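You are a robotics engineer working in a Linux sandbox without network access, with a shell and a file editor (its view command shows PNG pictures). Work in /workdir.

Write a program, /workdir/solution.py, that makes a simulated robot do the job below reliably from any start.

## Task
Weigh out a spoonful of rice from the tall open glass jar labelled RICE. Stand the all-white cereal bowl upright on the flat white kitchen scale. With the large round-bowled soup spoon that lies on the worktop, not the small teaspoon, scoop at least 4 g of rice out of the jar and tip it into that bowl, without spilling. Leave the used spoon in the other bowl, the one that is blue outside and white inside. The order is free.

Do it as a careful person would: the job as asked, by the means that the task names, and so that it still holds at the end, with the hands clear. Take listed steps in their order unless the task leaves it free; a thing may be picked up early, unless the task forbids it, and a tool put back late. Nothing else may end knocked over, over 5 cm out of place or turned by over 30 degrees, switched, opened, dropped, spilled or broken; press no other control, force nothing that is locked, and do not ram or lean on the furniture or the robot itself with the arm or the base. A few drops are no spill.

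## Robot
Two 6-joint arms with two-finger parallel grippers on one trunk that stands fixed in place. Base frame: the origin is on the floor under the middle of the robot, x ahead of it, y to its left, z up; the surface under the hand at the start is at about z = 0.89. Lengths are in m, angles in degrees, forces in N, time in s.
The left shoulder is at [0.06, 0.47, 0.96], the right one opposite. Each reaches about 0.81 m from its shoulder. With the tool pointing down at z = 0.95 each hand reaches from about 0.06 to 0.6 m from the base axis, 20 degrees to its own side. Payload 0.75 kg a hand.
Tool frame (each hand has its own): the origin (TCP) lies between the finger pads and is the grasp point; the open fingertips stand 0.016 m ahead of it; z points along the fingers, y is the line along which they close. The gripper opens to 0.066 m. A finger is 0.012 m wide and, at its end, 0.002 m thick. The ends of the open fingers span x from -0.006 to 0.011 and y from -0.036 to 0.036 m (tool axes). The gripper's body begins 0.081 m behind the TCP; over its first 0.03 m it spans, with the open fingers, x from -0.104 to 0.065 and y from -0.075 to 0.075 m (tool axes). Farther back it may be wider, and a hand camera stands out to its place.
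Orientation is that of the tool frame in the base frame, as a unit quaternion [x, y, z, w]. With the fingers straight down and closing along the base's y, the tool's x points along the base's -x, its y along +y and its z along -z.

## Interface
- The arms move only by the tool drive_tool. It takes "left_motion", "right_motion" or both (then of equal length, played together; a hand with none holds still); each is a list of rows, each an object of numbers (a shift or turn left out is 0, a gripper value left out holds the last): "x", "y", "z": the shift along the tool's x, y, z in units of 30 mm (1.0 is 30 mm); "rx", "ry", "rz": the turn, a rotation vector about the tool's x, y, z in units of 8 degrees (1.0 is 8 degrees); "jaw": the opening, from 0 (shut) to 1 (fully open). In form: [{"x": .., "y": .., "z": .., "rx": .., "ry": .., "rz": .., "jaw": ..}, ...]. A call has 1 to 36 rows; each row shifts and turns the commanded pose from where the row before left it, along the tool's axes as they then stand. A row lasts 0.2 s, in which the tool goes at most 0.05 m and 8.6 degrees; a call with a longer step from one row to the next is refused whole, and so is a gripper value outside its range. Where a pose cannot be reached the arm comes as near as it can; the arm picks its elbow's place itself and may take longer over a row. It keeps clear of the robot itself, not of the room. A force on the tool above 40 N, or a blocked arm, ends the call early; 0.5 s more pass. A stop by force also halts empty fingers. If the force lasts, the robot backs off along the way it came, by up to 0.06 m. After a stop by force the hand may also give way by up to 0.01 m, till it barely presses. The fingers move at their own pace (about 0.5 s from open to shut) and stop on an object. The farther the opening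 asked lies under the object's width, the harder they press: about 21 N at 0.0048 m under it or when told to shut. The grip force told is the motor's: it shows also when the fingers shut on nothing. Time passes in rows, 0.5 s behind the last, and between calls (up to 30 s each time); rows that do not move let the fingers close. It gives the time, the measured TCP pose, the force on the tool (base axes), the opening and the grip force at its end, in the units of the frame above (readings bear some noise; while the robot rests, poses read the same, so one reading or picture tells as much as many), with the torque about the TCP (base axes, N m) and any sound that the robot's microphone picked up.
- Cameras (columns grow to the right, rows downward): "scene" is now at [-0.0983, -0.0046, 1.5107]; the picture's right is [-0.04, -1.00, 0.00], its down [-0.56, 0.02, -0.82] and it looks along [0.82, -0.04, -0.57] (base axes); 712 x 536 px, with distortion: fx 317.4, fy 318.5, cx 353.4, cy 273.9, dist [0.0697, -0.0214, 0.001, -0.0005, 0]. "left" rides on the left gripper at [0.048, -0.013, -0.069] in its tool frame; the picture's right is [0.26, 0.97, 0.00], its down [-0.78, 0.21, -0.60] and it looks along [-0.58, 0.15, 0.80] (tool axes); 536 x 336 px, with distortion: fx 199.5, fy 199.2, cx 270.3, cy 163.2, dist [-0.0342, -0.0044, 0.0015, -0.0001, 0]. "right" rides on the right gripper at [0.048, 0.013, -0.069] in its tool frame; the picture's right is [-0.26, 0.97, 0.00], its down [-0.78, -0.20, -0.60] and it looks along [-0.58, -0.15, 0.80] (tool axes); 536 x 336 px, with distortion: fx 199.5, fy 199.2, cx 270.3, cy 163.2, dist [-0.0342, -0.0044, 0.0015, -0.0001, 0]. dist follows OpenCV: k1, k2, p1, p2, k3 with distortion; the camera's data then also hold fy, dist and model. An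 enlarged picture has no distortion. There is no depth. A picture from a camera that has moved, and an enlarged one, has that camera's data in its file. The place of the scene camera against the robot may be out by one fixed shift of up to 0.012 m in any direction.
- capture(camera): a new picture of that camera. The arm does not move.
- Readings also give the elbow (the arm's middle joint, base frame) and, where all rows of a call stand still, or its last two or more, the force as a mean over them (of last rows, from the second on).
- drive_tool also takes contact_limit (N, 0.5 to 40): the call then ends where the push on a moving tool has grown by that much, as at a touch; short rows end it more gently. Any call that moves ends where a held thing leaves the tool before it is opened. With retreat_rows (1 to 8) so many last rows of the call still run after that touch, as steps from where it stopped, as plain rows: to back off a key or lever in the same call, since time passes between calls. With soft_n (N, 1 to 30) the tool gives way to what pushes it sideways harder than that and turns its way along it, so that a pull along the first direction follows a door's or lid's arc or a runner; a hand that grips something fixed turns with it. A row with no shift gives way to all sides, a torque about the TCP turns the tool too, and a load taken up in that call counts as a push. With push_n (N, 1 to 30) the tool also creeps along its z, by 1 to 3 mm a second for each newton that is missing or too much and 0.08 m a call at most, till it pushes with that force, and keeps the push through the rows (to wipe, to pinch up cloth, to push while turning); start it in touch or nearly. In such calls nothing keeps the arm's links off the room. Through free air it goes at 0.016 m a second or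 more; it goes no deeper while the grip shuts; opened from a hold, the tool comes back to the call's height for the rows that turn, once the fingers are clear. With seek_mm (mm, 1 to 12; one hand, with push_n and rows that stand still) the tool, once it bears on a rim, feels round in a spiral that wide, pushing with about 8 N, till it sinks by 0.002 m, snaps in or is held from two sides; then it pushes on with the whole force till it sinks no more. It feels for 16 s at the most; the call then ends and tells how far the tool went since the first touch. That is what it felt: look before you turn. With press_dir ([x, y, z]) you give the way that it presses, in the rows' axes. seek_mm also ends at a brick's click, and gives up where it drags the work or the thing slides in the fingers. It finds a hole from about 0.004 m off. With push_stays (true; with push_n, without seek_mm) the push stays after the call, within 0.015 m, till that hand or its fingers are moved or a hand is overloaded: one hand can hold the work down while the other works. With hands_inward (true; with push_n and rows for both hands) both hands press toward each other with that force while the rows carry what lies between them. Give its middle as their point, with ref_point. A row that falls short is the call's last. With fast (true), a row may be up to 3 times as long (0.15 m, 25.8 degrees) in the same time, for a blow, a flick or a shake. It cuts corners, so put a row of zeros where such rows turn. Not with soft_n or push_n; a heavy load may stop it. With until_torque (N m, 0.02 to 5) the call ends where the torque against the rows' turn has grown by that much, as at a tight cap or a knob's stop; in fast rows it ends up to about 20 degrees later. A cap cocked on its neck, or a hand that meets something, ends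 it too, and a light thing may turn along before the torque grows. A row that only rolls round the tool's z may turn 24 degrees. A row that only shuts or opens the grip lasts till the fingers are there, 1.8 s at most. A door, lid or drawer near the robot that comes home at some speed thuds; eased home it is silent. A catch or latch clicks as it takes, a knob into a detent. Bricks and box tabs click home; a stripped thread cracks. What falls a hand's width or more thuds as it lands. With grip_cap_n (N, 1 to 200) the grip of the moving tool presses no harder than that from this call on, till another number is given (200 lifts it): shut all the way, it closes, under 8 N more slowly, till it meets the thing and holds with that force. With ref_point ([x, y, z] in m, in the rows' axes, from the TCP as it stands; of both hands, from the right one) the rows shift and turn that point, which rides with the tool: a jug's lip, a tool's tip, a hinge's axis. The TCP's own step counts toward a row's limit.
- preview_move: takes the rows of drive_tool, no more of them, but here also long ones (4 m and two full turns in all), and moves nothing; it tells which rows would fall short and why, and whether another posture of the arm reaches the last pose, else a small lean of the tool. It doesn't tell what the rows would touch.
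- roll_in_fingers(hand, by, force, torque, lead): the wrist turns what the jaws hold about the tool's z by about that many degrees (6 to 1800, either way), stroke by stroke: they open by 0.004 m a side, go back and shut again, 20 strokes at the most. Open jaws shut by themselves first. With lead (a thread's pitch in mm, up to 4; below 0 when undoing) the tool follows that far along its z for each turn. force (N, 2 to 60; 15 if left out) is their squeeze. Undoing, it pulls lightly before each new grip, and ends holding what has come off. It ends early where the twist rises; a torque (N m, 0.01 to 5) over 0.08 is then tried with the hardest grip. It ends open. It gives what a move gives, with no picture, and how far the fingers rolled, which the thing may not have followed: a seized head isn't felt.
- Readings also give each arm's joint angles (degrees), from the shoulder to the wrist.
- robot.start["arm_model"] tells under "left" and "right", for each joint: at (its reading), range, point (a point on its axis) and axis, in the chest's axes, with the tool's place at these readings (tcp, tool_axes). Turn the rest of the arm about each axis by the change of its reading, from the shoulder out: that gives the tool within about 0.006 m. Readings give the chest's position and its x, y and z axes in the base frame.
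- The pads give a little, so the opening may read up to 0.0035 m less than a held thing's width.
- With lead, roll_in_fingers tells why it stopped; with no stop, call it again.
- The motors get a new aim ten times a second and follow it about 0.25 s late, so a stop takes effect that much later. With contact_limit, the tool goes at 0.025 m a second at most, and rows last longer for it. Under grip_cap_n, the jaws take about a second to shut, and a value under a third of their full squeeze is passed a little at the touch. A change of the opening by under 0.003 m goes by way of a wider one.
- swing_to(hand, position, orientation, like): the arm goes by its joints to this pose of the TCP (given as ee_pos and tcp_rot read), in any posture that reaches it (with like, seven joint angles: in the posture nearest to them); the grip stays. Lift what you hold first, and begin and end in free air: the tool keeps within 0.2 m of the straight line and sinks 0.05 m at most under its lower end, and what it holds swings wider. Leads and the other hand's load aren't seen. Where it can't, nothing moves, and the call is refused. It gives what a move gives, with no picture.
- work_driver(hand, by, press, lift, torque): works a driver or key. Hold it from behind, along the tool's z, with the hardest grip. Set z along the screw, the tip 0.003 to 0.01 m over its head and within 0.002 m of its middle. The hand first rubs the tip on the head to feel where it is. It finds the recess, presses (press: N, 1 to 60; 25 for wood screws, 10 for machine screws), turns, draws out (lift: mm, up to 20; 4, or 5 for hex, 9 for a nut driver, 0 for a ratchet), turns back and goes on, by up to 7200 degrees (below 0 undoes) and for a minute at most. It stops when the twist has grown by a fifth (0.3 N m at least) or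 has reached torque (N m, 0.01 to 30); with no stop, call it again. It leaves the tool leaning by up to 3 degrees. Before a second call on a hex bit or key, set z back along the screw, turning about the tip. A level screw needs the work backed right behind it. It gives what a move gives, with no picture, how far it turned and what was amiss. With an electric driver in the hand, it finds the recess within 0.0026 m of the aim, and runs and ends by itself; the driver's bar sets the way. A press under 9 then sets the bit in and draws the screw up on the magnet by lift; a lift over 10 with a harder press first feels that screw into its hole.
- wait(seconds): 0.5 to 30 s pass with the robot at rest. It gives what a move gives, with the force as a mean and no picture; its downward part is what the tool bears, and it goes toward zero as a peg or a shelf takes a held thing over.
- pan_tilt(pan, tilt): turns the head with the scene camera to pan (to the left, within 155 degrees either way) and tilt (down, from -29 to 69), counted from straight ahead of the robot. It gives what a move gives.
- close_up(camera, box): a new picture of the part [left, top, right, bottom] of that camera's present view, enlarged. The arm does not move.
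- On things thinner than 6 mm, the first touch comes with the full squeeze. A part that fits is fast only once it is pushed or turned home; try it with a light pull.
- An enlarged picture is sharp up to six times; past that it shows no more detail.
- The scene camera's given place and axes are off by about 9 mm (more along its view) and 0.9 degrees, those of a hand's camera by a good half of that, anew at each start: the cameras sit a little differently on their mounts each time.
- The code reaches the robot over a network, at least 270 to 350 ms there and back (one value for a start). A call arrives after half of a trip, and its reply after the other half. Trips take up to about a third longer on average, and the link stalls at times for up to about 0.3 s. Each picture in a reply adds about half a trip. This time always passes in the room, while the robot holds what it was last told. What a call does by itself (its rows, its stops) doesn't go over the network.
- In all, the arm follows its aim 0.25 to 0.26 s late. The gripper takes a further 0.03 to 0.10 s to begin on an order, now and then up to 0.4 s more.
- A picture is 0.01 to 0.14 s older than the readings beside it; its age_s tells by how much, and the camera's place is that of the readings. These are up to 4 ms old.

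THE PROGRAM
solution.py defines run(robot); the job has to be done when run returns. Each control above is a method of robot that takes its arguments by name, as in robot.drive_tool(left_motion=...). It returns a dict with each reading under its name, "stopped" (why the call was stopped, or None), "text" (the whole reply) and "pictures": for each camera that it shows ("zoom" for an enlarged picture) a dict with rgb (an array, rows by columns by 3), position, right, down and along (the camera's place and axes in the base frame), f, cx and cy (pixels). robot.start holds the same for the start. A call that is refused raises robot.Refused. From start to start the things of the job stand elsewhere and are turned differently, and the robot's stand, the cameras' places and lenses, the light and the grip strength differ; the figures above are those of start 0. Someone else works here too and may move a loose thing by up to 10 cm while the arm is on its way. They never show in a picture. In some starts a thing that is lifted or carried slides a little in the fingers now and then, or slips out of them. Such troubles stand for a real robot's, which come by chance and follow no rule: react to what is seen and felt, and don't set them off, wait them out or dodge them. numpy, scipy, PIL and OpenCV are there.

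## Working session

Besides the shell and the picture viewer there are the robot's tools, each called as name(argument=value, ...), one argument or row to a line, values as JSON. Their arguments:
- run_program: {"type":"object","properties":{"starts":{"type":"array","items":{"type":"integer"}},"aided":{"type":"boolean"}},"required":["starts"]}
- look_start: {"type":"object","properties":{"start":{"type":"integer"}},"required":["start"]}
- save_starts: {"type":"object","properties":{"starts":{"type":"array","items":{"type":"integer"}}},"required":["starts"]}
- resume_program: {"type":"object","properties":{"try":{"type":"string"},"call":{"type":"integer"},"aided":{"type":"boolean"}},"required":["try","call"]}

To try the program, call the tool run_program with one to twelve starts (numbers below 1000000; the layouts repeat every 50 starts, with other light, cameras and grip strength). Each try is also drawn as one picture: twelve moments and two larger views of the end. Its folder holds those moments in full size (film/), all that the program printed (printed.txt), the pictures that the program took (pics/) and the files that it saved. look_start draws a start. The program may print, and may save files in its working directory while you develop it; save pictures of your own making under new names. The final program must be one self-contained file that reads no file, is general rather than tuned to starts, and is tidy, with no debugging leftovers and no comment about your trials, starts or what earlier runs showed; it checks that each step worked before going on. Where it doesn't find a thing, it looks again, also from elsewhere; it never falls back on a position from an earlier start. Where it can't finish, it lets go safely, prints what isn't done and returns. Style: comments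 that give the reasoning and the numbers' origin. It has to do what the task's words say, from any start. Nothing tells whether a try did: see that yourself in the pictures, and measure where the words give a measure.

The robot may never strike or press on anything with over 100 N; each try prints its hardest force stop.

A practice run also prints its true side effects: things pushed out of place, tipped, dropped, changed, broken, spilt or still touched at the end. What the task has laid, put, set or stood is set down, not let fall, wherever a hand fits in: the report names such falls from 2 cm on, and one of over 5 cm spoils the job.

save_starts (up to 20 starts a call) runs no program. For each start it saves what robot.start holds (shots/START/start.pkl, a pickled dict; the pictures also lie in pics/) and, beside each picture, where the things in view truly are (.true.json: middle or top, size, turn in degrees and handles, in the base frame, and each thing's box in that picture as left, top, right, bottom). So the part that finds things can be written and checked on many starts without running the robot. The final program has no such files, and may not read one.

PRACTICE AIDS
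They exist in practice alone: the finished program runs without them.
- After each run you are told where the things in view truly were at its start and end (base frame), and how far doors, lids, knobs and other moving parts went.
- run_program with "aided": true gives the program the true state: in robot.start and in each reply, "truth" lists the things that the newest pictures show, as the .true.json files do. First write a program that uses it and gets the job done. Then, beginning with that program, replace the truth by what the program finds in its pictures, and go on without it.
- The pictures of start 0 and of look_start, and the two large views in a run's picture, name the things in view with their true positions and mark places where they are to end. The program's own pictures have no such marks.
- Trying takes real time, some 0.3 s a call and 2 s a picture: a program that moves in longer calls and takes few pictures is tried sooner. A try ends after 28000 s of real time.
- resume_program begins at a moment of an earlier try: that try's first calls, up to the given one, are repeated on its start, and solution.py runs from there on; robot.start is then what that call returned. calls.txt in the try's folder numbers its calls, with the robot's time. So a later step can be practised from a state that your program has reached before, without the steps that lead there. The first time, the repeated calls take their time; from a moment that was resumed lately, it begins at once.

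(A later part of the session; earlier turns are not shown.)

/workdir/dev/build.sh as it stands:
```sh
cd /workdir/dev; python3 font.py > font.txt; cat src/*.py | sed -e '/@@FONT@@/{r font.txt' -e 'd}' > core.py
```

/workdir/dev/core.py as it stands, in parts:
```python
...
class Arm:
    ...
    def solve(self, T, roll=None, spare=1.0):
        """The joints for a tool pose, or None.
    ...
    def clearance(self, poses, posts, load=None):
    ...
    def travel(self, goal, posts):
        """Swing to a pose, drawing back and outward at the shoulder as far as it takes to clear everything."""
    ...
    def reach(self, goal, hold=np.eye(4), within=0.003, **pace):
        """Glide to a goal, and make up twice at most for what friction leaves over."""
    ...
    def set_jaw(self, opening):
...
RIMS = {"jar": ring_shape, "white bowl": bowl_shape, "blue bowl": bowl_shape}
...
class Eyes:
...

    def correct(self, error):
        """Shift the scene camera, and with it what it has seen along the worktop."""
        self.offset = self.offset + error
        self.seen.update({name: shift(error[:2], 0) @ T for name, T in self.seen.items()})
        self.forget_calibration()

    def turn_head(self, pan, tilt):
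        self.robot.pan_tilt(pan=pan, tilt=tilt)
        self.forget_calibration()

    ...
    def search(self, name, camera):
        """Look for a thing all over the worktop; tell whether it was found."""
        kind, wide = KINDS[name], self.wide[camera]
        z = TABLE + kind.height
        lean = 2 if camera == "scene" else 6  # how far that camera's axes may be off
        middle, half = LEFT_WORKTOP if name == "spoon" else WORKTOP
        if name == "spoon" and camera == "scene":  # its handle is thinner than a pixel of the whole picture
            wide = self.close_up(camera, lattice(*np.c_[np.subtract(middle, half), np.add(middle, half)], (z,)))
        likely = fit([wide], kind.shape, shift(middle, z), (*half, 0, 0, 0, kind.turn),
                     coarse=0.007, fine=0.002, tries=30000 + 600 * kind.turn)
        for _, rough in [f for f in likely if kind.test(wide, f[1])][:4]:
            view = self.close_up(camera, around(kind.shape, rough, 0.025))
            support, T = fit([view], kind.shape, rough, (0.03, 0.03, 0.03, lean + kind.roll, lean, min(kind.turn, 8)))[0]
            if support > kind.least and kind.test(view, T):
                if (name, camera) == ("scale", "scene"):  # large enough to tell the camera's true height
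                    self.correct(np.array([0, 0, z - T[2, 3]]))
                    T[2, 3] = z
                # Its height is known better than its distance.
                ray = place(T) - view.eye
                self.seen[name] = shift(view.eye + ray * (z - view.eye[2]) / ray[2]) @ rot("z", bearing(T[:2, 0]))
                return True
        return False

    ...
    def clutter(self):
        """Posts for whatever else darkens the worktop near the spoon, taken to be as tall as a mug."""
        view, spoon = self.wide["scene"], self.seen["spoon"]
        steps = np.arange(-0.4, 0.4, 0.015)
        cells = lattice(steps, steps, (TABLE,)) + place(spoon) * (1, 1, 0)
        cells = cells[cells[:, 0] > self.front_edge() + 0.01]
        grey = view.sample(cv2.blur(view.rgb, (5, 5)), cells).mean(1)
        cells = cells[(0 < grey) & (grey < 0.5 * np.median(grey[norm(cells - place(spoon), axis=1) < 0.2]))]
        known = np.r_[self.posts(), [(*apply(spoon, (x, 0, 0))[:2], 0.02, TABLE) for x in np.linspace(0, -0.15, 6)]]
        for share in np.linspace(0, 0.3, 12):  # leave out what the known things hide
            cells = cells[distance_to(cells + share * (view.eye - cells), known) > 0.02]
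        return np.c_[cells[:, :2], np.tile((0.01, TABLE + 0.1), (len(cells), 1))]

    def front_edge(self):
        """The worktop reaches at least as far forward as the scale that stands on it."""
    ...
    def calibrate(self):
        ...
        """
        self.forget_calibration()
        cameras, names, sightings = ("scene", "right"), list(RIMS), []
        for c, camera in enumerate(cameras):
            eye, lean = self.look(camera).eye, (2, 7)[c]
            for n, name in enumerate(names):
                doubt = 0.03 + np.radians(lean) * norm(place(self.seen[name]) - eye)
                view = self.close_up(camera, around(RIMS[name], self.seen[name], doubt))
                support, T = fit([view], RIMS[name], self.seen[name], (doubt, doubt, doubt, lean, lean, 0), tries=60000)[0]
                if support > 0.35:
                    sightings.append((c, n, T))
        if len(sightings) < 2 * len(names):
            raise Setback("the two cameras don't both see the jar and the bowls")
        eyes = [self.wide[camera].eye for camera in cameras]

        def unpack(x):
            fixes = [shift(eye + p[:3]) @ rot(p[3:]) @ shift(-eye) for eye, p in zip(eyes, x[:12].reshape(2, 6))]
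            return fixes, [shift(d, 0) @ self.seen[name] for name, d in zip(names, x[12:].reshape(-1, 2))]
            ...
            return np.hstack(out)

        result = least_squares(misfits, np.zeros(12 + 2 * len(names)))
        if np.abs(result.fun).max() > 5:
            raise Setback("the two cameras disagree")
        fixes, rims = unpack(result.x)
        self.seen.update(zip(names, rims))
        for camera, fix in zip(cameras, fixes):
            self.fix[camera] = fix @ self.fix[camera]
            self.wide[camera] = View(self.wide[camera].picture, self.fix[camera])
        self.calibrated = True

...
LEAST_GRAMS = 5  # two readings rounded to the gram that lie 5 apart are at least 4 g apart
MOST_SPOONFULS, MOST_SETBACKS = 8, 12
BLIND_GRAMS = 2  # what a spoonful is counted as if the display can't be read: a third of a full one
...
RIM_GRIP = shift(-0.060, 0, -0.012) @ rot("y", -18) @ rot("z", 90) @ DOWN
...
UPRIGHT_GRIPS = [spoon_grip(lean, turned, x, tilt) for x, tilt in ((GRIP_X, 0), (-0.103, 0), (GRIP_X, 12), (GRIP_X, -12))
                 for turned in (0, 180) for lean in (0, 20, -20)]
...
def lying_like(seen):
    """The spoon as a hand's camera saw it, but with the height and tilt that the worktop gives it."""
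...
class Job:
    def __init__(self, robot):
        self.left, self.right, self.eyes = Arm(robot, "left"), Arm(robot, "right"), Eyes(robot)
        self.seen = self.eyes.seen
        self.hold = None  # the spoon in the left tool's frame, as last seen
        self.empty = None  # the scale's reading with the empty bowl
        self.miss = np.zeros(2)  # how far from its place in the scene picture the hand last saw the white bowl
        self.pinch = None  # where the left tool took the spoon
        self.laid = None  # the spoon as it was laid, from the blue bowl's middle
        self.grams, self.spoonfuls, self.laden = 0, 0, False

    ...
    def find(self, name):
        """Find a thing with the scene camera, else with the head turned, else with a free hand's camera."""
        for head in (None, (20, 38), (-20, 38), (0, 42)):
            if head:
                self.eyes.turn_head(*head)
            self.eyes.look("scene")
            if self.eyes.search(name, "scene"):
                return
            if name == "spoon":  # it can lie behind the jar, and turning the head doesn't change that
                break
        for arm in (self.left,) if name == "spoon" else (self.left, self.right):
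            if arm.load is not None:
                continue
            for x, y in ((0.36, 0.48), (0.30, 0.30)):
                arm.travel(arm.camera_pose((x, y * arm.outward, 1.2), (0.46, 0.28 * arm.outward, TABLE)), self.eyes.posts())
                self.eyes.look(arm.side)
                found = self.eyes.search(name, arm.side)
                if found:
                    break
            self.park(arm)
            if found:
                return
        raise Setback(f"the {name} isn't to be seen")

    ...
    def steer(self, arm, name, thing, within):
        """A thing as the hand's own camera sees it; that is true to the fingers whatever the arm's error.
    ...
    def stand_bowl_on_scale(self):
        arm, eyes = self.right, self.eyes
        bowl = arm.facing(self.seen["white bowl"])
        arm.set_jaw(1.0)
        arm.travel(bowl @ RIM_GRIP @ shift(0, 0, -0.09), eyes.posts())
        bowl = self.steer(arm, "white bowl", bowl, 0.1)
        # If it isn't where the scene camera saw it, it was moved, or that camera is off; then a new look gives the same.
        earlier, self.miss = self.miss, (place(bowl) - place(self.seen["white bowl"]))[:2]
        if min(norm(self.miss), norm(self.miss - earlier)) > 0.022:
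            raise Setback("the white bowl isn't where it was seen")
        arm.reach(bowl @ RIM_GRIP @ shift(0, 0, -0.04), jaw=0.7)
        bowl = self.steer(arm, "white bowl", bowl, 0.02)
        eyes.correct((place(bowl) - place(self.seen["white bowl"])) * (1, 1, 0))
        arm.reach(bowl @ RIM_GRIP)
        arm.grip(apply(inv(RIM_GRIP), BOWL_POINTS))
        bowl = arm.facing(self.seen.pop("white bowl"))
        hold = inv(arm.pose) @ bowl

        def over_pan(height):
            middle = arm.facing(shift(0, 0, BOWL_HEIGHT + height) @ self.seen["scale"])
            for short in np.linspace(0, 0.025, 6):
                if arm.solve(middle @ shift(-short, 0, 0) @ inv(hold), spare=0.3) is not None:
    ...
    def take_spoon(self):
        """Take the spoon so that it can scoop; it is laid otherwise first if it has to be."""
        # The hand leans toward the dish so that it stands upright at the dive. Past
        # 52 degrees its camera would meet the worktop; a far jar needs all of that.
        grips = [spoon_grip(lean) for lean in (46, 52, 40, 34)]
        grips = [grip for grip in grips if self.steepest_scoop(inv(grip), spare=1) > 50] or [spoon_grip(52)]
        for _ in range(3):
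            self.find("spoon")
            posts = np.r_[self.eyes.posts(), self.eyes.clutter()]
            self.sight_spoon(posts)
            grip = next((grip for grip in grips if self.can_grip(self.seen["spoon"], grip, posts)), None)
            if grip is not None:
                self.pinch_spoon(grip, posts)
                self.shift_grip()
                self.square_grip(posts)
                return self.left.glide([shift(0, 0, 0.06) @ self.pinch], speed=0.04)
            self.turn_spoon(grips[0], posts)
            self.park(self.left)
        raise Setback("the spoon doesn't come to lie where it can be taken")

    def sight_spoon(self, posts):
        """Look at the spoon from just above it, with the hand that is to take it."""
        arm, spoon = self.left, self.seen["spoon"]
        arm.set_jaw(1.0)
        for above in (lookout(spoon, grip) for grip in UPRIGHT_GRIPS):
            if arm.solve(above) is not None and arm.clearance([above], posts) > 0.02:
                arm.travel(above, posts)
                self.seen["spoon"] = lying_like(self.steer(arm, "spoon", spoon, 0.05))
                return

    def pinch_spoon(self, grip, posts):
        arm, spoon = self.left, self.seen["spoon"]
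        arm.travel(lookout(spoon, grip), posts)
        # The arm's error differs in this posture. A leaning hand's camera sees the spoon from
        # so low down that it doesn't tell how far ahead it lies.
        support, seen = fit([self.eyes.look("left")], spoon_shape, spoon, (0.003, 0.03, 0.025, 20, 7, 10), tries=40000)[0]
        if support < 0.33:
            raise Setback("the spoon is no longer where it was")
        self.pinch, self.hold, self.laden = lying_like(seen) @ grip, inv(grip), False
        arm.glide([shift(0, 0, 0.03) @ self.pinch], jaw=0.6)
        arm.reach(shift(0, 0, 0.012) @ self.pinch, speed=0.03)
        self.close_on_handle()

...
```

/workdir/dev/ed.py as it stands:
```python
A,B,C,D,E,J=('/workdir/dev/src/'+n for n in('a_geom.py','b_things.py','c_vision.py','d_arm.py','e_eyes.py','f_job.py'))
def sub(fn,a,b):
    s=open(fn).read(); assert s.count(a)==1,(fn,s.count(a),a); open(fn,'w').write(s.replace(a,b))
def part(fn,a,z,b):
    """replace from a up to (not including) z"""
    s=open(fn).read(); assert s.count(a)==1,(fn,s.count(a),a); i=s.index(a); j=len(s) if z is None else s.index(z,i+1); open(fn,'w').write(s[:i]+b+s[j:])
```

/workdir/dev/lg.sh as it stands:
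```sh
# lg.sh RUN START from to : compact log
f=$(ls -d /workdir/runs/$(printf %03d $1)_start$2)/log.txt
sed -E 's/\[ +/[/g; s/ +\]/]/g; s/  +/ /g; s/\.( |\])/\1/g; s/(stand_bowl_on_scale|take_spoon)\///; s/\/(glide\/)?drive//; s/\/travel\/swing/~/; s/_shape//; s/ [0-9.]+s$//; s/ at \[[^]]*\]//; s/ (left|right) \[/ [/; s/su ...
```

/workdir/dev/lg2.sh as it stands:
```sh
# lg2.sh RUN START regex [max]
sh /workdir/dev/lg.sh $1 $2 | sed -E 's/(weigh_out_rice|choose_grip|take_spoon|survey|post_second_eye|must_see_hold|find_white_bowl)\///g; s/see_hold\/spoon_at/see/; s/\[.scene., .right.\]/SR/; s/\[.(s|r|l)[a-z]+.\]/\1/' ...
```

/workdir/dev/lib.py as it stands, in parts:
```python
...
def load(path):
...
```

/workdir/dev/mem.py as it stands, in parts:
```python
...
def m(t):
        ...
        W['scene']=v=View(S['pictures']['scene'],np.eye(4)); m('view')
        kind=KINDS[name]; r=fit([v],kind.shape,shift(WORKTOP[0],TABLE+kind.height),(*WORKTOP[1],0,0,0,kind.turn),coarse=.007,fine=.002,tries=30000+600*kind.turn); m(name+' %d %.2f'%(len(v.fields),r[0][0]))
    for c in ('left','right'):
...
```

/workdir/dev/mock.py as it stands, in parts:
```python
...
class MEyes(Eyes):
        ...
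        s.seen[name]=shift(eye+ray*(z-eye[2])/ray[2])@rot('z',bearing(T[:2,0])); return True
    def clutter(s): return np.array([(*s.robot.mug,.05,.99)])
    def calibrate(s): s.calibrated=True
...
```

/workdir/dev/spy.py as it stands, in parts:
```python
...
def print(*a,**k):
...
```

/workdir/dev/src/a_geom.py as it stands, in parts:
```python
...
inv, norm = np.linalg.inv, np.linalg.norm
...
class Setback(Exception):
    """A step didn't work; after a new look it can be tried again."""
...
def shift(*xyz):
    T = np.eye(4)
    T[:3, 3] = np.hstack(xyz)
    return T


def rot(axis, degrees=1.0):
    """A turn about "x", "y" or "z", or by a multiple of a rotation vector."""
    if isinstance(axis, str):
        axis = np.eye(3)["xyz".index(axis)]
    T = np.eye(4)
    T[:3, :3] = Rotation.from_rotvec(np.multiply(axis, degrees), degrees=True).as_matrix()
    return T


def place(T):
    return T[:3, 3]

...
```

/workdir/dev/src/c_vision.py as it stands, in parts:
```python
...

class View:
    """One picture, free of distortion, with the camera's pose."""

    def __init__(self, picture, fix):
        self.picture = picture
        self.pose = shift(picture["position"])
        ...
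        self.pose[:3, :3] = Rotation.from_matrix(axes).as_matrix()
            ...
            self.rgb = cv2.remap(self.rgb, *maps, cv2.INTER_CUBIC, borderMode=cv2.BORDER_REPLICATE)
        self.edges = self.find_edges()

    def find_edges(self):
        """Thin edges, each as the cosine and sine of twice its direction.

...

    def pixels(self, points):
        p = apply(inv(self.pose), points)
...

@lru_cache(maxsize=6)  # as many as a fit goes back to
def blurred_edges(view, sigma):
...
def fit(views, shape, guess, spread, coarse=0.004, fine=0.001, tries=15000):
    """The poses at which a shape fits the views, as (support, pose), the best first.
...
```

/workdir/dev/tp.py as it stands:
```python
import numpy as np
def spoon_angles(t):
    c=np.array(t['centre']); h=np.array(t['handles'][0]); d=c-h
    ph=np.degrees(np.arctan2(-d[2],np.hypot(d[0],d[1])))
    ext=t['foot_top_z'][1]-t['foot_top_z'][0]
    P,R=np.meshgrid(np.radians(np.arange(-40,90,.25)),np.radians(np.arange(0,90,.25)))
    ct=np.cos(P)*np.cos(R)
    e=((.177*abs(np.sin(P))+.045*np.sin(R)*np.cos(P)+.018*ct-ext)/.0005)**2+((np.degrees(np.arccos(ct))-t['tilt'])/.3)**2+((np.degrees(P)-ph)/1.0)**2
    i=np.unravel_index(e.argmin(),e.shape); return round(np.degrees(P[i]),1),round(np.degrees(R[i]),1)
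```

```bash
cd /workdir; grep -h '^CL' runs/045_start2023/log.txt | head -4; cd dev; sh lg2.sh 45 2023 'spoon' 8
```

```text
CL front 0.332 [[667, 609], [682, 609], [652, 624], [667, 624], [697, 609], [682, 624]] minx 0.652
CL front 0.331 [[666, 607], [681, 607], [651, 622], [666, 622], [696, 607], [681, 622]] minx 0.651
CL front 0.332 [[667, 608], [682, 608], [652, 623], [667, 623], [697, 608], [682, 623]] minx 0.652
CL front 0.331 [[667, 608], [682, 608], [652, 623], [667, 623], [697, 608], [682, 623]] minx 0.652
F41 find/search spoon s 0.67 moved [56 19 0] err [-24 14 0] rot [0 0 1.6]
F42 find/search spoon s 0.79 moved [7.9 3.1 -6.4] err [-16 17 -6.4] rot [0 -1.8 0.5]
 [88] t=114 sight_spoon/set_jaw [270 601 1196] q[-43 -26 90 14 101 -38] F[0.3 1.3 1.4] gap 66 
 [89] t=116 sight_spoon~ [450 329 973] q[14 11 93 12 74 6] F[-0.1 0.7 3.8] gap 66 
F43 sight_spoon/steer spoon l 0.64 moved [24 -14 -10] err [1.2 0.1 -10] rot [-0.2 -2.9 0.4]
>> Looking again: there is no room to take the spoon.
F59 find/search spoon s 0.69 moved [54 17 0] err [-26 13 0] rot [0 0 1.8]
F60 find/search spoon s 0.81 moved [-5.7 -3.6 6.2] err [-31 9.6 6.2] rot [-1.8 -2 0.8]
```

```bash
cd /workdir/dev; cat > e1.py <<'E'
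from ed import *
part(E,"    def correct(","    def turn_head",'''    def move_camera(self, camera, by):
        self.fix[camera] = by @ self.fix[camera]
        self.wide[camera] = View(self.wide[camera].picture, self.fix[camera])

    def correct(self, error):
        """Shift the scene camera, and with it the second eye and, along the worktop, what they have seen."""
        self.offset = self.offset + error
        self.seen.update({name: shift(error[:2], 0) @ T for name, T in self.seen.items()})
        for camera in ("scene", "right") if self.calibrated else ("scene",):
            self.move_camera(camera, shift(error))

''')
sub(E,'''            self.fix[camera] = fix @ self.fix[camera]
            self.wide[camera] = View(self.wide[camera].picture, self.fix[camera])
''','''            self.move_camera(camera, fix)
''')
sub(E,"self.front_edge() + 0.01]","self.front_edge() + 0.04]  # the floor is dark too")
sub(E,'''                support, T = fit([view], RIMS[name], self.seen[name], (doubt, doubt, doubt, lean, lean, 0), tries=60000)[0]
''','''                spread = (doubt, doubt, doubt, lean, lean, 0)
                support, T = fit([view], RIMS[name], self.seen[name], spread, tries=60000)[0]
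''')
sub(J,"        self.miss = np.zeros(2)  # how far from its place in the scene picture the hand last saw the white bowl\n","        self.misses = {}  # how far from its place in the scene picture a hand has seen a thing\n")
sub(J,'''"""Find a thing with the scene camera, else with the head turned, else with a free hand's camera."""''','''"""Find a thing with the scene camera, else with the head turned, else with a free hand's; tell with which."""''')
sub(J,'''"scene"):
                return
''','''"scene"):
                return "scene"
''')
sub(J,'''            if found:
                return
''','''            if found:
                return arm.side
''')
sub(J,'''        return T

    # The white bowl''','''        return T

    def scene_error(self, name, T):
        """How far the scene camera is off against a hand that has seen a thing at T.

        A large miss may also mean that the thing was moved: it counts only once a new look gives the same.
        """
        miss = (place(T) - place(self.seen[name])) * (1, 1, 0)
        if min(norm(miss), norm(miss - self.misses.pop(name, 0))) > 0.022:
            self.misses[name] = miss
            raise Setback(f"the {name} isn't where it was seen")
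        return miss

    # The white bowl''')
part(J,"        # If it isn't where the scene camera saw it","        arm.reach(bowl @ RIM_GRIP @ shift(0, 0, -0.04)",'''        eyes.correct(self.scene_error("white bowl", bowl))
''')
sub(J,'''        eyes.correct((place(bowl) - place(self.seen["white bowl"])) * (1, 1, 0))
''','''        eyes.correct(self.scene_error("white bowl", bowl))
''')
sub(J,'''            self.find("spoon")
            posts = np.r_[self.eyes.posts(), self.eyes.clutter()]
            self.sight_spoon(posts)
''','''            self.sight_spoon()
            posts = np.r_[self.eyes.posts(), self.eyes.clutter()]
''')
part(J,"    def sight_spoon(","    def pinch_spoon",'''    def sight_spoon(self):
        """Find the spoon and look at it from just above; from then on, all places are true to the left hand."""
        camera = self.find("spoon")
        arm, spoon, posts = self.left, self.seen["spoon"], np.r_[self.eyes.posts(), self.eyes.clutter()]
        arm.set_jaw(1.0)
        for above in (lookout(spoon, grip) for grip in UPRIGHT_GRIPS):
            if arm.solve(above) is not None and arm.clearance([above], posts) > 0.02:
                arm.travel(above, posts)
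                spoon = lying_like(self.steer(arm, "spoon", spoon, 0.06))
                if camera == "scene":
                    self.eyes.correct(self.scene_error("spoon", spoon))
                self.seen["spoon"] = spoon
                return

''')
sub(J,"MOST_SPOONFULS, MOST_SETBACKS = 8, 12","MOST_SPOONFULS, MOST_SETBACKS = 8, 14")
E
python3 e1.py; sh build.sh; sed -i 's/len(v.fields)/0/g' mem.py; python3 mem.py | tail -2; cat m3.py; time python3 m3.py spoon 0 50 | grep -v ' ok ' | cut -c1-220
```

```text
left 0 {'VmHWM': 328, 'RssAnon': 266, 'RssFile': 55} 7.74
right 0 {'VmHWM': 328, 'RssAnon': 266, 'RssFile': 55} 8.26
"""python3 m3.py thing n0 n1: mock with one thing moved by 3..10 cm"""
import mock,sys
from mock import *
name=sys.argv[1]
R={'white bowl':.065,'blue bowl':.065,'jar':.045}
def pts(n,T):
    if n=='spoon': return [(*apply(T,(x,0,0))[:2],r) for x,r in((0,.024),(-.05,.005),(-.1,.005),(-.15,.005))]
    if n=='scale': return [(*apply(T,(x,y,0))[:2],.03) for x in(-.1,-.03,.06) for y in(-.055,.055)]
    return [(*T[:2,3],R[n])]
for k in range(int(sys.argv[2]),int(sys.argv[3])):
    rng=np.random.default_rng(k); out=[]
    def jit(T):
        front=T['scale'][0,3]-.14
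        for _ in range(500):
            a=rng.uniform(0,6.283); d=rng.uniform(.03,.1); N=shift(d*np.cos(a),d*np.sin(a),0)@T[name]
            if name=='spoon': N=N@shift(-.06,0,0)@rot('z',rng.uniform(-15,15))@shift(.06,0,0)
            if all(p[0]-p[2]>front for p in pts(name,N)) and all(np.hypot(p[0]-q[0],p[1]-q[1])>p[2]+q[2]+.02 for o in T if o!=name for p in pts(name,N) for q in pts(o,T[o])):
                T[name]=N; print(k,'move',np.round([d*np.cos(a),d*np.sin(a)],3),end=' '); return
    one(k%50,jit)
0 move [-0.032 -0.037] Traceback (most recent call last):
  File "/workdir/dev/m3.py", line 19, in <module>
    one(k%50,jit)
    ~~~^^^^^^^^^^
  File "/workdir/dev/mock.py", line 69, in one
    try: j.carry_on(); res='ok' if j.carry_on() else 'again'
         ~~~~~~~~~~^^
  File "/workdir/dev/core.py", line 1379, in carry_on
    self.stand_bowl_on_scale()
    ~~~~~~~~~~~~~~~~~~~~~~~~^^
  File "/workdir/dev/core.py", line 1033, in stand_bowl_on_scale
    eyes.correct(self.scene_error("white bowl", bowl))
    ~~~~~~~~~~~~^^^^^^^^^^^^^^^^^^^^^^^^^^^^^^^^^^^^^^
  File "/workdir/dev/core.py", line 713, in correct
    self.move_camera(camera, shift(error))
    ~~~~~~~~~~~~~~~~^^^^^^^^^^^^^^^^^^^^^^
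  File "/workdir/dev/core.py", line 706, in move_camera
    self.wide[camera] = View(self.wide[camera].picture, self.fix[camera])
                             ^^^^^^^^^^^^^^^^^^^^^^^^^
AttributeError: type object 'V' has no attribute 'picture'

real	0m0.399s
user	0m0.514s
sys	0m0.047s
```

```bash
cd /workdir/dev; cat > e1.py <<'E'
from ed import *
sub(C,"@lru_cache(maxsize=6)  # as many as a fit goes back to","@lru_cache(maxsize=4)  # they are large, and a fit goes back only to the last few")
part(C,"    def find_edges(self):","    def pixels(","")
sub(C,"self.edges = self.find_edges()","self.edges = edges_of(self.rgb)")
sub(C,"class View:",'''def slopes_of(rgb):
    """A picture's squared slope, over all colours, times the cosine and sine of twice its direction."""
    cos, sin = np.zeros((2, *rgb.shape[:2]), np.float32)
    for colour in cv2.split(rgb):
        colour = cv2.GaussianBlur(np.float32(colour), (0, 0), 1.2)
        gx, gy = (cv2.Sobel(colour, -1, *order, scale=1 / 8) for order in ((1, 0), (0, 1)))
        cos += (gx * gx - gy * gy) / 3
        sin += 2 * gx * gy / 3
    return cos, sin


def crests(power, angle):
    """Where the slope is steeper than one pixel uphill and downhill."""
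    v, u = np.indices(power.shape, np.float32, sparse=True)
    return np.all([power >= cv2.remap(power, u + side * np.cos(angle), v + side * np.sin(angle), cv2.INTER_LINEAR)
                   for side in (1, -1)], axis=0)


def edges_of(rgb):
    """Thin edges, each as the cosine and sine of twice its direction.

    Faint and strong edges count alike once they stand out of the grain, so
    the light doesn't matter. When they are blurred, edges that run all ways,
    as in the rice, cancel out.
    """
    cos, sin = slopes_of(rgb)
    power = np.hypot(cos, sin)
    crest = crests(power, np.arctan2(sin, cos) / 2)
    grain = 4 * np.sqrt(np.percentile(power, 30)) + 0.004 * cv2.GaussianBlur(rgb.mean(2, np.float32), (0, 0), 1.2) + 0.01
    weight = np.float32(crest / (power + grain ** 2))
    return cv2.merge([-cos * weight, -sin * weight])


class View:''')
sub('/workdir/dev/mock.py',"    def clutter(s)","    def move_camera(s,*a): pass\n    def clutter(s)")
E
python3 e1.py; sh build.sh; python3 mem.py | sed -n '2p;$p'; python3 - <<'E'
import pickle,core,core_old,numpy as np
S=pickle.load(open('/workdir/shots/0/start.pkl','rb'))
a,b=(m.View(S['pictures']['scene'],np.eye(4)).edges for m in (core,core_old)); print(a.dtype,(np.abs(a-b)>1e-3).mean())
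E
(python3 m3.py spoon 0 100 > m_a.txt &  python3 m3.py spoon 100 200 > m_b.txt; wait); cat m_a.txt m_b.txt | grep -v ' ok ' | cut -c1-200
```

```text
view {'VmHWM': 171, 'RssAnon': 60, 'RssFile': 54} 0.6
right 0 {'VmHWM': 263, 'RssAnon': 207, 'RssFile': 55} 7.58
float32 0.0
148 move [-0.045 -0.052] 48 FAIL there is no room to take the spoon ['take_spoon', 'turn_spoon'] pinches 0 [] t 57 calls 30 minc 0.072 roll/row 1 minp 45 cpu 0
```

run_program(
  starts=[2023,400,401,403,404,406,408,409,411,412,414,415],
  aided=true,
)

```text
start 2023: the program ran to its end; ended at 239 s after 164 calls; force stops 0; side effects: none; picture: runs/046_start2023/film.png
truly, at the start (base frame, m): cereal bowl middle [0.609, -0.334, 0.921], turned -92.0 degrees; kitchen scale pan top [0.478, -0.02, 0.908], turned -90.0 degrees; soup spoon middle [0.487, 0.31, 0.899], turned -5.0 degrees; rice jar middle [0.484, 0.201, 0.969], turned -92.0 degrees; cereal bowl middle [0.683, 0.26, 0.921], turned 123.0 degrees; kitchen scale tare button middle [0.374, -0.075, 0.909], slid to -0.0 (shut 0.0, open 0.002); kitchen scale middle [0.46, -0.02, 0.899], turned -90.0 degrees
truly, at the end (base frame, m): cereal bowl middle [0.473, -0.015, 0.939], turned -55.0 degrees; kitchen scale pan top [0.478, -0.02, 0.908], turned -90.0 degrees; soup spoon middle [0.642, 0.292, 0.945], turned -38.0 degrees; rice jar middle [0.484, 0.201, 0.969], turned -92.0 degrees; cereal bowl middle [0.683, 0.26, 0.921], turned 123.0 degrees; over-door hook middle [0.377, -0.778, 0.826], turned -90.0 degrees; tea towel loop middle [0.372, -0.778, 0.797], turned -90.0 degrees
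truly, parts that move: kitchen scale tare button slides from 0 (shut) to 2 (open) mm: -0 at the start, -0 to -0 on the way, -0 at the end; cutlery drawer slides from 0 (shut) to 420 (open) mm: 0 at the start, 0 to 0 on the way, 0 at the end; cloth drawer slides from 0 (shut) to 420 (open) mm: 0 at the start, 0 to 0 on the way, 0 at the end
Looking again: the white bowl isn't where it was seen.
grams 254
Looking again: the spoon isn't where it was seen.
grams 254
grams 261

start 400: the program ran to its end; ended at 440 s after 276 calls; force stops 0; side effects: none; picture: runs/046_start400/film.png
truly, at the start (base frame, m): cereal bowl middle [0.524, -0.337, 0.921], turned 4.0 degrees; kitchen scale pan top [0.428, -0.17, 0.908], turned -90.0 degrees; soup spoon middle [0.484, 0.216, 0.899], turned -28.0 degrees; rice jar middle [0.408, 0.014, 0.969], turned 141.0 degrees; cereal bowl middle [0.593, 0.035, 0.921], turned 71.0 degrees; kitchen scale tare button middle [0.324, -0.225, 0.909], slid to -0.0 (shut 0.0, open 0.002); kitchen scale middle [0.41, -0.17, 0.899], turned -90.0 degrees
truly, at the end (base frame, m): cereal bowl middle [0.425, -0.151, 0.939], turned 10.0 degrees; kitchen scale pan top [0.428, -0.17, 0.908], turned -90.0 degrees; soup spoon middle [0.566, 0.086, 0.947], turned -55.0 degrees; rice jar middle [0.408, 0.014, 0.969], turned 141.0 degrees; cereal bowl middle [0.593, 0.035, 0.921], turned 71.0 degrees; teaspoon middle [0.57, 0.7, 0.897], turned -90.0 degrees
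truly, parts that move: kitchen scale tare button slides from 0 (shut) to 2 (open) mm: -0 at the start, -0 to -0 on the way, -0 at the end; cutlery drawer slides from 0 (shut) to 420 (open) mm: 0 at the start, 0 to 0 on the way, 0 at the end; cloth drawer slides from 0 (shut) to 420 (open) mm: 0 at the start, 0 to 0 on the way, 0 at the end
grams 254
Looking again: the left hand missed its grip.
grams 254
Looking again: the spoon lies askew in the fingers.
grams 254
grams 262

start 401: the program ran to its end; ended at 258 s after 169 calls; force stops 0; side effects: none; picture: runs/046_start401/film.png
truly, at the start (base frame, m): cereal bowl middle [0.494, -0.277, 0.921], turned -108.0 degrees; kitchen scale pan top [0.478, -0.02, 0.908], turned -90.0 degrees; soup spoon middle [0.498, 0.373, 0.899], turned -100.0 degrees; rice jar middle [0.442, 0.142, 0.969], turned -65.0 degrees; cereal bowl middle [0.659, 0.248, 0.921], turned 43.0 degrees; kitchen scale tare button middle [0.374, -0.075, 0.909], slid to -0.0 (shut 0.0, open 0.002); kitchen scale middle [0.46, -0.02, 0.899], turned -90.0 degrees
truly, at the end (base frame, m): cereal bowl middle [0.481, -0.017, 0.939], turned -84.0 degrees; kitchen scale pan top [0.478, -0.02, 0.908], turned -90.0 degrees; soup spoon middle [0.609, 0.261, 0.945], turned -21.0 degrees; rice jar middle [0.442, 0.142, 0.969], turned -65.0 degrees; cereal bowl middle [0.659, 0.248, 0.921], turned 43.0 degrees; over-door hook middle [0.377, -0.778, 0.826], turned -90.0 degrees; tea towel loop middle [0.372, -0.778, 0.797], turned -90.0 degrees
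truly, parts that move: kitchen scale tare button slides from 0 (shut) to 2 (open) mm: -0 at the start, -0 to -0 on the way, -0 at the end; cutlery drawer slides from 0 (shut) to 420 (open) mm: 0 at the start, 0 to 0 on the way, 0 at the end; cloth drawer slides from 0 (shut) to 420 (open) mm: 0 at the start, 0 to 0 on the way, 0 at the end
Looking again: the white bowl isn't where it was seen.
grams 254
Looking again: the spoon is no longer where it was.
grams 254
grams 263

start 403: the program ran to its end; ended at 211 s after 132 calls; force stops 0; side effects: none; picture: runs/046_start403/film.png
truly, at the start (base frame, m): cereal bowl middle [0.562, -0.28, 0.921], turned -65.0 degrees; kitchen scale pan top [0.428, -0.02, 0.908], turned -90.0 degrees; soup spoon middle [0.48, 0.35, 0.899], turned -90.0 degrees; rice jar middle [0.369, 0.2, 0.969], turned -160.0 degrees; cereal bowl middle [0.611, 0.247, 0.921], turned -156.0 degrees; kitchen scale tare button middle [0.324, -0.075, 0.909], slid to -0.0 (shut 0.0, open 0.002); kitchen scale middle [0.41, -0.02, 0.899], turned -90.0 degrees
truly, at the end (base frame, m): cereal bowl middle [0.432, -0.015, 0.939], turned -36.0 degrees; kitchen scale pan top [0.428, -0.02, 0.908], turned -90.0 degrees; soup spoon middle [0.563, 0.269, 0.946], turned -23.0 degrees; rice jar middle [0.369, 0.2, 0.969], turned -160.0 degrees; cereal bowl middle [0.611, 0.247, 0.921], turned -156.0 degrees; over-door hook middle [0.327, -0.778, 0.826], turned -90.0 degrees
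truly, parts that move: kitchen scale tare button slides from 0 (shut) to 2 (open) mm: -0 at the start, -0 to -0 on the way, -0 at the end; cutlery drawer slides from 0 (shut) to 420 (open) mm: 0 at the start, 0 to 0 on the way, 0 at the end; cloth drawer slides from 0 (shut) to 420 (open) mm: 0 at the start, 0 to 0 on the way, 0 at the end
Looking again: the white bowl isn't where it was seen.
grams 254
grams 263

start 404: the program ran to its end; ended at 221 s after 143 calls; force stops 0; side effects: none; picture: runs/046_start404/film.png
truly, at the start (base frame, m): cereal bowl middle [0.529, -0.287, 0.921], turned 93.0 degrees; kitchen scale pan top [0.428, -0.02, 0.908], turned -90.0 degrees; soup spoon middle [0.48, 0.35, 0.899], turned -90.0 degrees; rice jar middle [0.346, 0.192, 0.969], turned 175.0 degrees; cereal bowl middle [0.603, 0.221, 0.921], turned 86.0 degrees; kitchen scale tare button middle [0.324, -0.075, 0.909], slid to -0.0 (shut 0.0, open 0.002); kitchen scale middle [0.41, -0.02, 0.899], turned -90.0 degrees
truly, at the end (base frame, m): cereal bowl middle [0.436, -0.023, 0.939], turned 113.0 degrees; soup spoon middle [0.556, 0.234, 0.944], turned -16.0 degrees; rice jar middle [0.346, 0.192, 0.969], turned 175.0 degrees; cereal bowl middle [0.603, 0.221, 0.921], turned 86.0 degrees; over-door hook middle [0.327, -0.778, 0.826], turned -90.0 degrees; tea towel loop middle [0.322, -0.778, 0.797], turned -90.0 degrees
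truly, parts that move: kitchen scale tare button slides from 0 (shut) to 2 (open) mm: -0 at the start, -0 to -0 on the way, -0 at the end; cutlery drawer slides from 0 (shut) to 420 (open) mm: 0 at the start, 0 to 0 on the way, 0 at the end; cloth drawer slides from 0 (shut) to 420 (open) mm: 0 at the start, 0 to 0 on the way, 0 at the end
grams 254
Looking again: the spoon isn't where it was seen.
grams 254
grams 262

start 406: the program ran to its end; ended at 240 s after 150 calls; force stops 0; side effects: none; picture: runs/046_start406/film.png
truly, at the start (base frame, m): cereal bowl middle [0.547, -0.277, 0.921], turned 166.0 degrees; kitchen scale pan top [0.378, -0.02, 0.908], turned -90.0 degrees; soup spoon middle [0.395, 0.34, 0.899], turned -82.0 degrees; rice jar middle [0.356, 0.167, 0.969], turned 111.0 degrees; cereal bowl middle [0.577, 0.23, 0.921], turned -20.0 degrees; kitchen scale middle [0.36, -0.02, 0.899], turned -90.0 degrees; kitchen scale tare button middle [0.274, -0.075, 0.909], slid to -0.0 (shut 0.0, open 0.002)
truly, at the end (base frame, m): cereal bowl middle [0.384, -0.018, 0.939], turned -164.0 degrees; kitchen scale pan top [0.378, -0.02, 0.908], turned -90.0 degrees; soup spoon middle [0.533, 0.252, 0.945], turned -22.0 degrees; rice jar middle [0.356, 0.167, 0.969], turned 111.0 degrees; cereal bowl middle [0.577, 0.23, 0.921], turned -20.0 degrees; mug middle [0.61, 0.602, 0.937], turned -90.0 degrees; teaspoon middle [0.52, 0.85, 0.897], turned -90.0 degrees
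truly, parts that move: kitchen scale tare button slides from 0 (shut) to 2 (open) mm: -0 at the start, -0 to -0 on the way, -0 at the end; sesame mill head turns from 0 (shut) to 360 (open) degrees: -0 at the start, -0 to -0 on the way, -0 at the end; cutlery drawer slides from 0 (shut) to 420 (open) mm: 0 at the start, 0 to 0 on the way, 0 at the end; cloth drawer slides from 0 (shut) to 420 (open) mm: 0 at the start, 0 to 0 on the way, 0 at the end
grams 254
Looking again: the spoon is no longer where it was.
grams 254
grams 263

start 408: the program ran to its end; ended at 178 s after 112 calls; force stops 0; side effects: none; picture: runs/046_start408/film.png
truly, at the start (base frame, m): cereal bowl middle [0.495, -0.266, 0.921], turned -58.0 degrees; kitchen scale pan top [0.428, -0.02, 0.908], turned -90.0 degrees; soup spoon middle [0.417, 0.354, 0.899], turned -62.0 degrees; rice jar middle [0.341, 0.123, 0.969], turned -89.0 degrees; cereal bowl middle [0.56, 0.22, 0.921], turned -90.0 degrees; kitchen scale tare button middle [0.324, -0.075, 0.909], slid to -0.0 (shut 0.0, open 0.002); kitchen scale middle [0.41, -0.02, 0.899], turned -90.0 degrees
truly, at the end (base frame, m): cereal bowl middle [0.442, -0.021, 0.939], turned -45.0 degrees; kitchen scale pan top [0.428, -0.02, 0.908], turned -90.0 degrees; soup spoon middle [0.514, 0.242, 0.945], turned -22.0 degrees; rice jar middle [0.341, 0.123, 0.969], turned -89.0 degrees; cereal bowl middle [0.56, 0.22, 0.921], turned -90.0 degrees; over-door hook middle [0.327, -0.778, 0.826], turned -90.0 degrees; tea towel loop middle [0.322, -0.778, 0.797], turned -90.0 degrees
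truly, parts that move: kitchen scale tare button slides from 0 (shut) to 2 (open) mm: -0 at the start, -0 to -0 on the way, -0 at the end; cutlery drawer slides from 0 (shut) to 420 (open) mm: 0 at the start, 0 to 0 on the way, 0 at the end; cloth drawer slides from 0 (shut) to 420 (open) mm: 0 at the start, 0 to 0 on the way, 0 at the end
grams 254
grams 262

start 409: the program ran to its end; ended at 461 s after 287 calls; force stops 0; side effects: none; picture: runs/046_start409/film.png
truly, at the start (base frame, m): cereal bowl middle [0.452, -0.336, 0.921], turned 155.0 degrees; kitchen scale pan top [0.378, -0.02, 0.908], turned -90.0 degrees; soup spoon middle [0.42, 0.372, 0.899], turned -37.0 degrees; rice jar middle [0.428, 0.148, 0.969], turned 41.0 degrees; cereal bowl middle [0.601, 0.196, 0.921], turned -174.0 degrees; kitchen scale tare button middle [0.274, -0.075, 0.909], slid to -0.0 (shut 0.0, open 0.002); kitchen scale middle [0.36, -0.02, 0.899], turned -90.0 degrees
truly, at the end (base frame, m): cereal bowl middle [0.379, -0.019, 0.939], turned -173.0 degrees; kitchen scale pan top [0.378, -0.02, 0.908], turned -90.0 degrees; soup spoon middle [0.568, 0.231, 0.944], turned -48.0 degrees; rice jar middle [0.428, 0.148, 0.969], turned 41.0 degrees; cereal bowl middle [0.601, 0.196, 0.921], turned -174.0 degrees; over-door hook middle [0.277, -0.778, 0.826], turned -90.0 degrees; tea towel loop middle [0.272, -0.778, 0.797], turned -90.0 degrees; mug middle [0.61, 0.602, 0.937], turned -90.0 degrees
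truly, parts that move: kitchen scale tare button slides from 0 (shut) to 2 (open) mm: -0 at the start, -0 to -0 on the way, -0 at the end; cutlery drawer slides from 0 (shut) to 420 (open) mm: 0 at the start, 0 to 0 on the way, 0 at the end; cloth drawer slides from 0 (shut) to 420 (open) mm: 0 at the start, 0 to 0 on the way, 0 at the end
grams 254
Looking again: the spoon lies askew in the fingers.
grams 254
Looking again: the left hand lost its hold.
grams 254
Looking again: the spoon lies askew in the fingers.
grams 254
grams 261

start 411: the program ran to its end; ended at 206 s after 120 calls; force stops 0; side effects: none; picture: runs/046_start411/film.png
truly, at the start (base frame, m): cereal bowl middle [0.407, -0.348, 0.921], turned -169.0 degrees; kitchen scale pan top [0.378, -0.07, 0.908], turned -90.0 degrees; soup spoon middle [0.43, 0.3, 0.899], turned -90.0 degrees; rice jar middle [0.324, 0.088, 0.969], turned 161.0 degrees; cereal bowl middle [0.505, 0.125, 0.921], turned -174.0 degrees; kitchen scale tare button middle [0.274, -0.125, 0.909], slid to -0.0 (shut 0.0, open 0.002); kitchen scale middle [0.36, -0.07, 0.899], turned -90.0 degrees; mug middle [0.61, 0.552, 0.937], turned -90.0 degrees
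truly, at the end (base frame, m): cereal bowl middle [0.383, -0.075, 0.939], turned -137.0 degrees; kitchen scale pan top [0.378, -0.07, 0.908], turned -90.0 degrees; soup spoon middle [0.472, 0.161, 0.945], turned -46.0 degrees; rice jar middle [0.324, 0.088, 0.969], turned 161.0 degrees; cereal bowl middle [0.505, 0.125, 0.921], turned -174.0 degrees; teaspoon middle [0.52, 0.8, 0.897], turned -90.0 degrees; mug middle [0.61, 0.552, 0.937], turned -90.0 degrees; over-door hook middle [0.277, -0.828, 0.826], turned -90.0 degrees
truly, parts that move: kitchen scale tare button slides from 0 (shut) to 2 (open) mm: -0 at the start, -0 to -0 on the way, -0 at the end; cutlery drawer slides from 0 (shut) to 420 (open) mm: 0 at the start, 0 to 0 on the way, 0 at the end; cloth drawer slides from 0 (shut) to 420 (open) mm: 0 at the start, 0 to 0 on the way, 0 at the end
grams 254
grams 263

start 412: the program ran to its end; ended at 254 s after 150 calls; force stops 0; side effects: none; picture: runs/046_start412/film.png
truly, at the start (base frame, m): cereal bowl middle [0.539, -0.387, 0.921], turned -126.0 degrees; kitchen scale pan top [0.428, -0.02, 0.908], turned -90.0 degrees; soup spoon middle [0.506, 0.339, 0.899], turned 171.0 degrees; rice jar middle [0.375, 0.157, 0.969], turned -105.0 degrees; cereal bowl middle [0.591, 0.22, 0.921], turned -93.0 degrees; kitchen scale tare button middle [0.324, -0.075, 0.909], slid to -0.0 (shut 0.0, open 0.002); kitchen scale middle [0.41, -0.02, 0.899], turned -90.0 degrees
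truly, at the end (base frame, m): cereal bowl middle [0.427, -0.024, 0.939], turned -92.0 degrees; kitchen scale pan top [0.428, -0.02, 0.908], turned -90.0 degrees; soup spoon middle [0.551, 0.249, 0.944], turned -39.0 degrees; rice jar middle [0.375, 0.157, 0.969], turned -105.0 degrees; cereal bowl middle [0.591, 0.22, 0.921], turned -93.0 degrees; over-door hook middle [0.327, -0.778, 0.826], turned -90.0 degrees; tea towel loop middle [0.322, -0.778, 0.797], turned -90.0 degrees
truly, parts that move: kitchen scale tare button slides from 0 (shut) to 2 (open) mm: -0 at the start, -0 to -0 on the way, -0 at the end; cutlery drawer slides from 0 (shut) to 420 (open) mm: 0 at the start, 0 to 0 on the way, 0 at the end; cloth drawer slides from 0 (shut) to 420 (open) mm: 0 at the start, 0 to 0 on the way, 0 at the end
grams 254
grams 262

start 414: the program ran to its end; ended at 393 s after 261 calls; force stops 0; side effects: none; picture: runs/046_start414/film.png
truly, at the start (base frame, m): cereal bowl middle [0.389, -0.418, 0.921], turned 90.0 degrees; kitchen scale pan top [0.378, -0.07, 0.908], turned -90.0 degrees; soup spoon middle [0.357, 0.308, 0.899], turned -38.0 degrees; rice jar middle [0.36, 0.092, 0.969], turned 134.0 degrees; cereal bowl middle [0.594, 0.187, 0.921], turned 75.0 degrees; kitchen scale tare button middle [0.274, -0.125, 0.909], slid to -0.0 (shut 0.0, open 0.002); kitchen scale middle [0.36, -0.07, 0.899], turned -90.0 degrees; mug middle [0.61, 0.552, 0.937], turned -90.0 degrees
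truly, at the end (base frame, m): cereal bowl middle [0.38, -0.069, 0.939], turned 124.0 degrees; kitchen scale pan top [0.378, -0.07, 0.908], turned -90.0 degrees; soup spoon middle [0.551, 0.209, 0.944], turned -26.0 degrees; rice jar middle [0.36, 0.092, 0.969], turned 134.0 degrees; cereal bowl middle [0.594, 0.187, 0.921], turned 75.0 degrees; teaspoon middle [0.52, 0.8, 0.897], turned -90.0 degrees; over-door hook middle [0.277, -0.828, 0.826], turned -90.0 degrees; mug middle [0.61, 0.552, 0.937], turned -90.0 degrees
truly, parts that move: kitchen scale tare button slides from 0 (shut) to 2 (open) mm: -0 at the start, -0 to -0 on the way, -0 at the end; cutlery drawer slides from 0 (shut) to 420 (open) mm: 0 at the start, 0 to 0 on the way, 0 at the end; cloth drawer slides from 0 (shut) to 420 (open) mm: 0 at the start, 0 to 0 on the way, 0 at the end
Looking again: the white bowl isn't where it was seen.
grams 254
Looking again: the left hand lost its hold.
grams 254
Looking again: the left hand lost its hold.
grams 254
grams 263

start 415: the program ran to its end; ended at 227 s after 147 calls; force stops 0; side effects: none; picture: runs/046_start415/film.png
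truly, at the start (base frame, m): cereal bowl middle [0.518, -0.426, 0.921], turned -110.0 degrees; kitchen scale pan top [0.428, -0.07, 0.908], turned -90.0 degrees; soup spoon middle [0.45, 0.281, 0.899], turned -76.0 degrees; rice jar middle [0.419, 0.074, 0.969], turned -180.0 degrees; cereal bowl middle [0.613, 0.159, 0.921], turned -60.0 degrees; kitchen scale middle [0.41, -0.07, 0.899], turned -90.0 degrees; kitchen scale tare button middle [0.324, -0.125, 0.909], slid to -0.0 (shut 0.0, open 0.002); over-door hook middle [0.327, -0.828, 0.826], turned -90.0 degrees; tea towel loop middle [0.322, -0.828, 0.797], turned -90.0 degrees
truly, at the end (base frame, m): cereal bowl middle [0.43, -0.062, 0.939], turned -68.0 degrees; kitchen scale pan top [0.428, -0.07, 0.908], turned -90.0 degrees; soup spoon middle [0.572, 0.183, 0.944], turned -35.0 degrees; rice jar middle [0.419, 0.074, 0.969], turned -180.0 degrees; cereal bowl middle [0.613, 0.159, 0.921], turned -60.0 degrees; over-door hook middle [0.327, -0.828, 0.826], turned -90.0 degrees
truly, parts that move: kitchen scale tare button slides from 0 (shut) to 2 (open) mm: -0 at the start, -0 to -0 on the way, -0 at the end; cutlery drawer slides from 0 (shut) to 420 (open) mm: 0 at the start, 0 to 0 on the way, 0 at the end
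grams 254
Looking again: the spoon isn't where it was seen.
grams 254
grams 263
```

```bash
cd /workdir/dev; python3 rl.py '046_start40[09]'; python3 rl.py '046_start414'; for s in 400 409 414; do echo == $s; sh lg2.sh 46 $s '^ \[|>>' 1000 | grep -B4 -E 'lost its|missed' | cut -c1-125 | sed -E 's/ q\[[^]]*\]//'; done
```

```text
046_start400 U0/0 U1/0 U2/0 L1/0 U0/13 U-14/13 U-14/13 L-16/13 U0/17 U16/17 U16/17 L17/17 U0/17 U17/17 U15/17 L16/17 J-18/16 U0/13 U-14/13 U-12/13 L-14/13 J-2/3 J1/3 J16/17 J7/5 J4/3 
046_start409 U0/0 U-3/0 U-5/0 L-7/0 J18/19 U0/17 U17/17 U10/17 L9/17 U0/4 U3/4 U-1/4 L-3/4 J19/20 U0/13 U-15/13 U-17/13 L-20/13 J-1/2 J-1/0
046_start414 U0/0 U0/0 U-3/0 L-5/0 U0/7 U5/7 U3/7 L4/7 U0/0 U-3/0 U-5/0 L-5/0 U0/0 U-2/0 U-4/0 L-6/0 J2/4 J0/1 J-1/2 J1/2 J-4/2 P-2/2(0.53) P-3/2(0.42)
== 400
 [88] t=139 shift_grip/close_on_handle/press_down [448 217 909] F[-2.6 1.1 11] gap 27 
 [89] t=142 shift_grip/close_on_handle/press_down [448 217 909] F[-1.5 1.9 7.4] gap 26 
 [90] t=143 shift_grip/close_on_handle [447 218 909] F[2.7 0.7 -0.9] gap 26 
 [91] t=145 shift_grip/close_on_handle/grip/set_jaw [446 219 909] F[3.2 -2 2.4] gap 1.8 
>> Looking again: the left hand missed its grip.
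== 409
 [125] t=200 square_grip/close_on_handle/press_down [395 380 911] F[-6.3 0.5 11] gap 16 
 [126] t=201 square_grip/close_on_handle [394 380 911] F[3.3 -0.4 0.1] gap 16 
 [127] t=203 square_grip/close_on_handle/grip/set_jaw [393 380 911] F[4 -0.2 0.5] gap 7.8 
 [128] t=205 glide [395 374 964] F[2.5 1.6 6.7] gap 0.0 stopped in row 7 (left hand): the held thing l
>> Looking again: the left hand lost its hold.
== 414
 [87] t=125 square_grip/close_on_handle [350 312 911] F[5.3 0.3 -0.5] gap 16 
 [88] t=127 square_grip/close_on_handle/grip/set_jaw [350 311 912] F[7 -0.2 0.9] gap 7.2 
 [89] t=130 glide [339 314 965] F[2.6 -1.7 -9.2] gap 7.2 
 [90] t=131 scoop/carry~ [321 321 1063] F[3.7 -4.8 -5.1] gap 0.1 
>> Looking again: the left hand lost its hold.
--
 [160] t=238 square_grip/close_on_handle/press_down [332 388 915] F[0.3 3.4 5.6] gap 17 
 [161] t=239 square_grip/close_on_handle [330 387 914] F[1.9 -0.3 -9.1] gap 17 
 [162] t=241 square_grip/close_on_handle/grip/set_jaw [330 387 915] F[4.2 0.1 -2] gap 7.6 
 [163] t=244 glide [334 388 971] F[-1.4 1.1 5.6] gap 0.1 stopped in row 7 (left hand): the held thi
>> Looking again: the left hand lost its hold.
```

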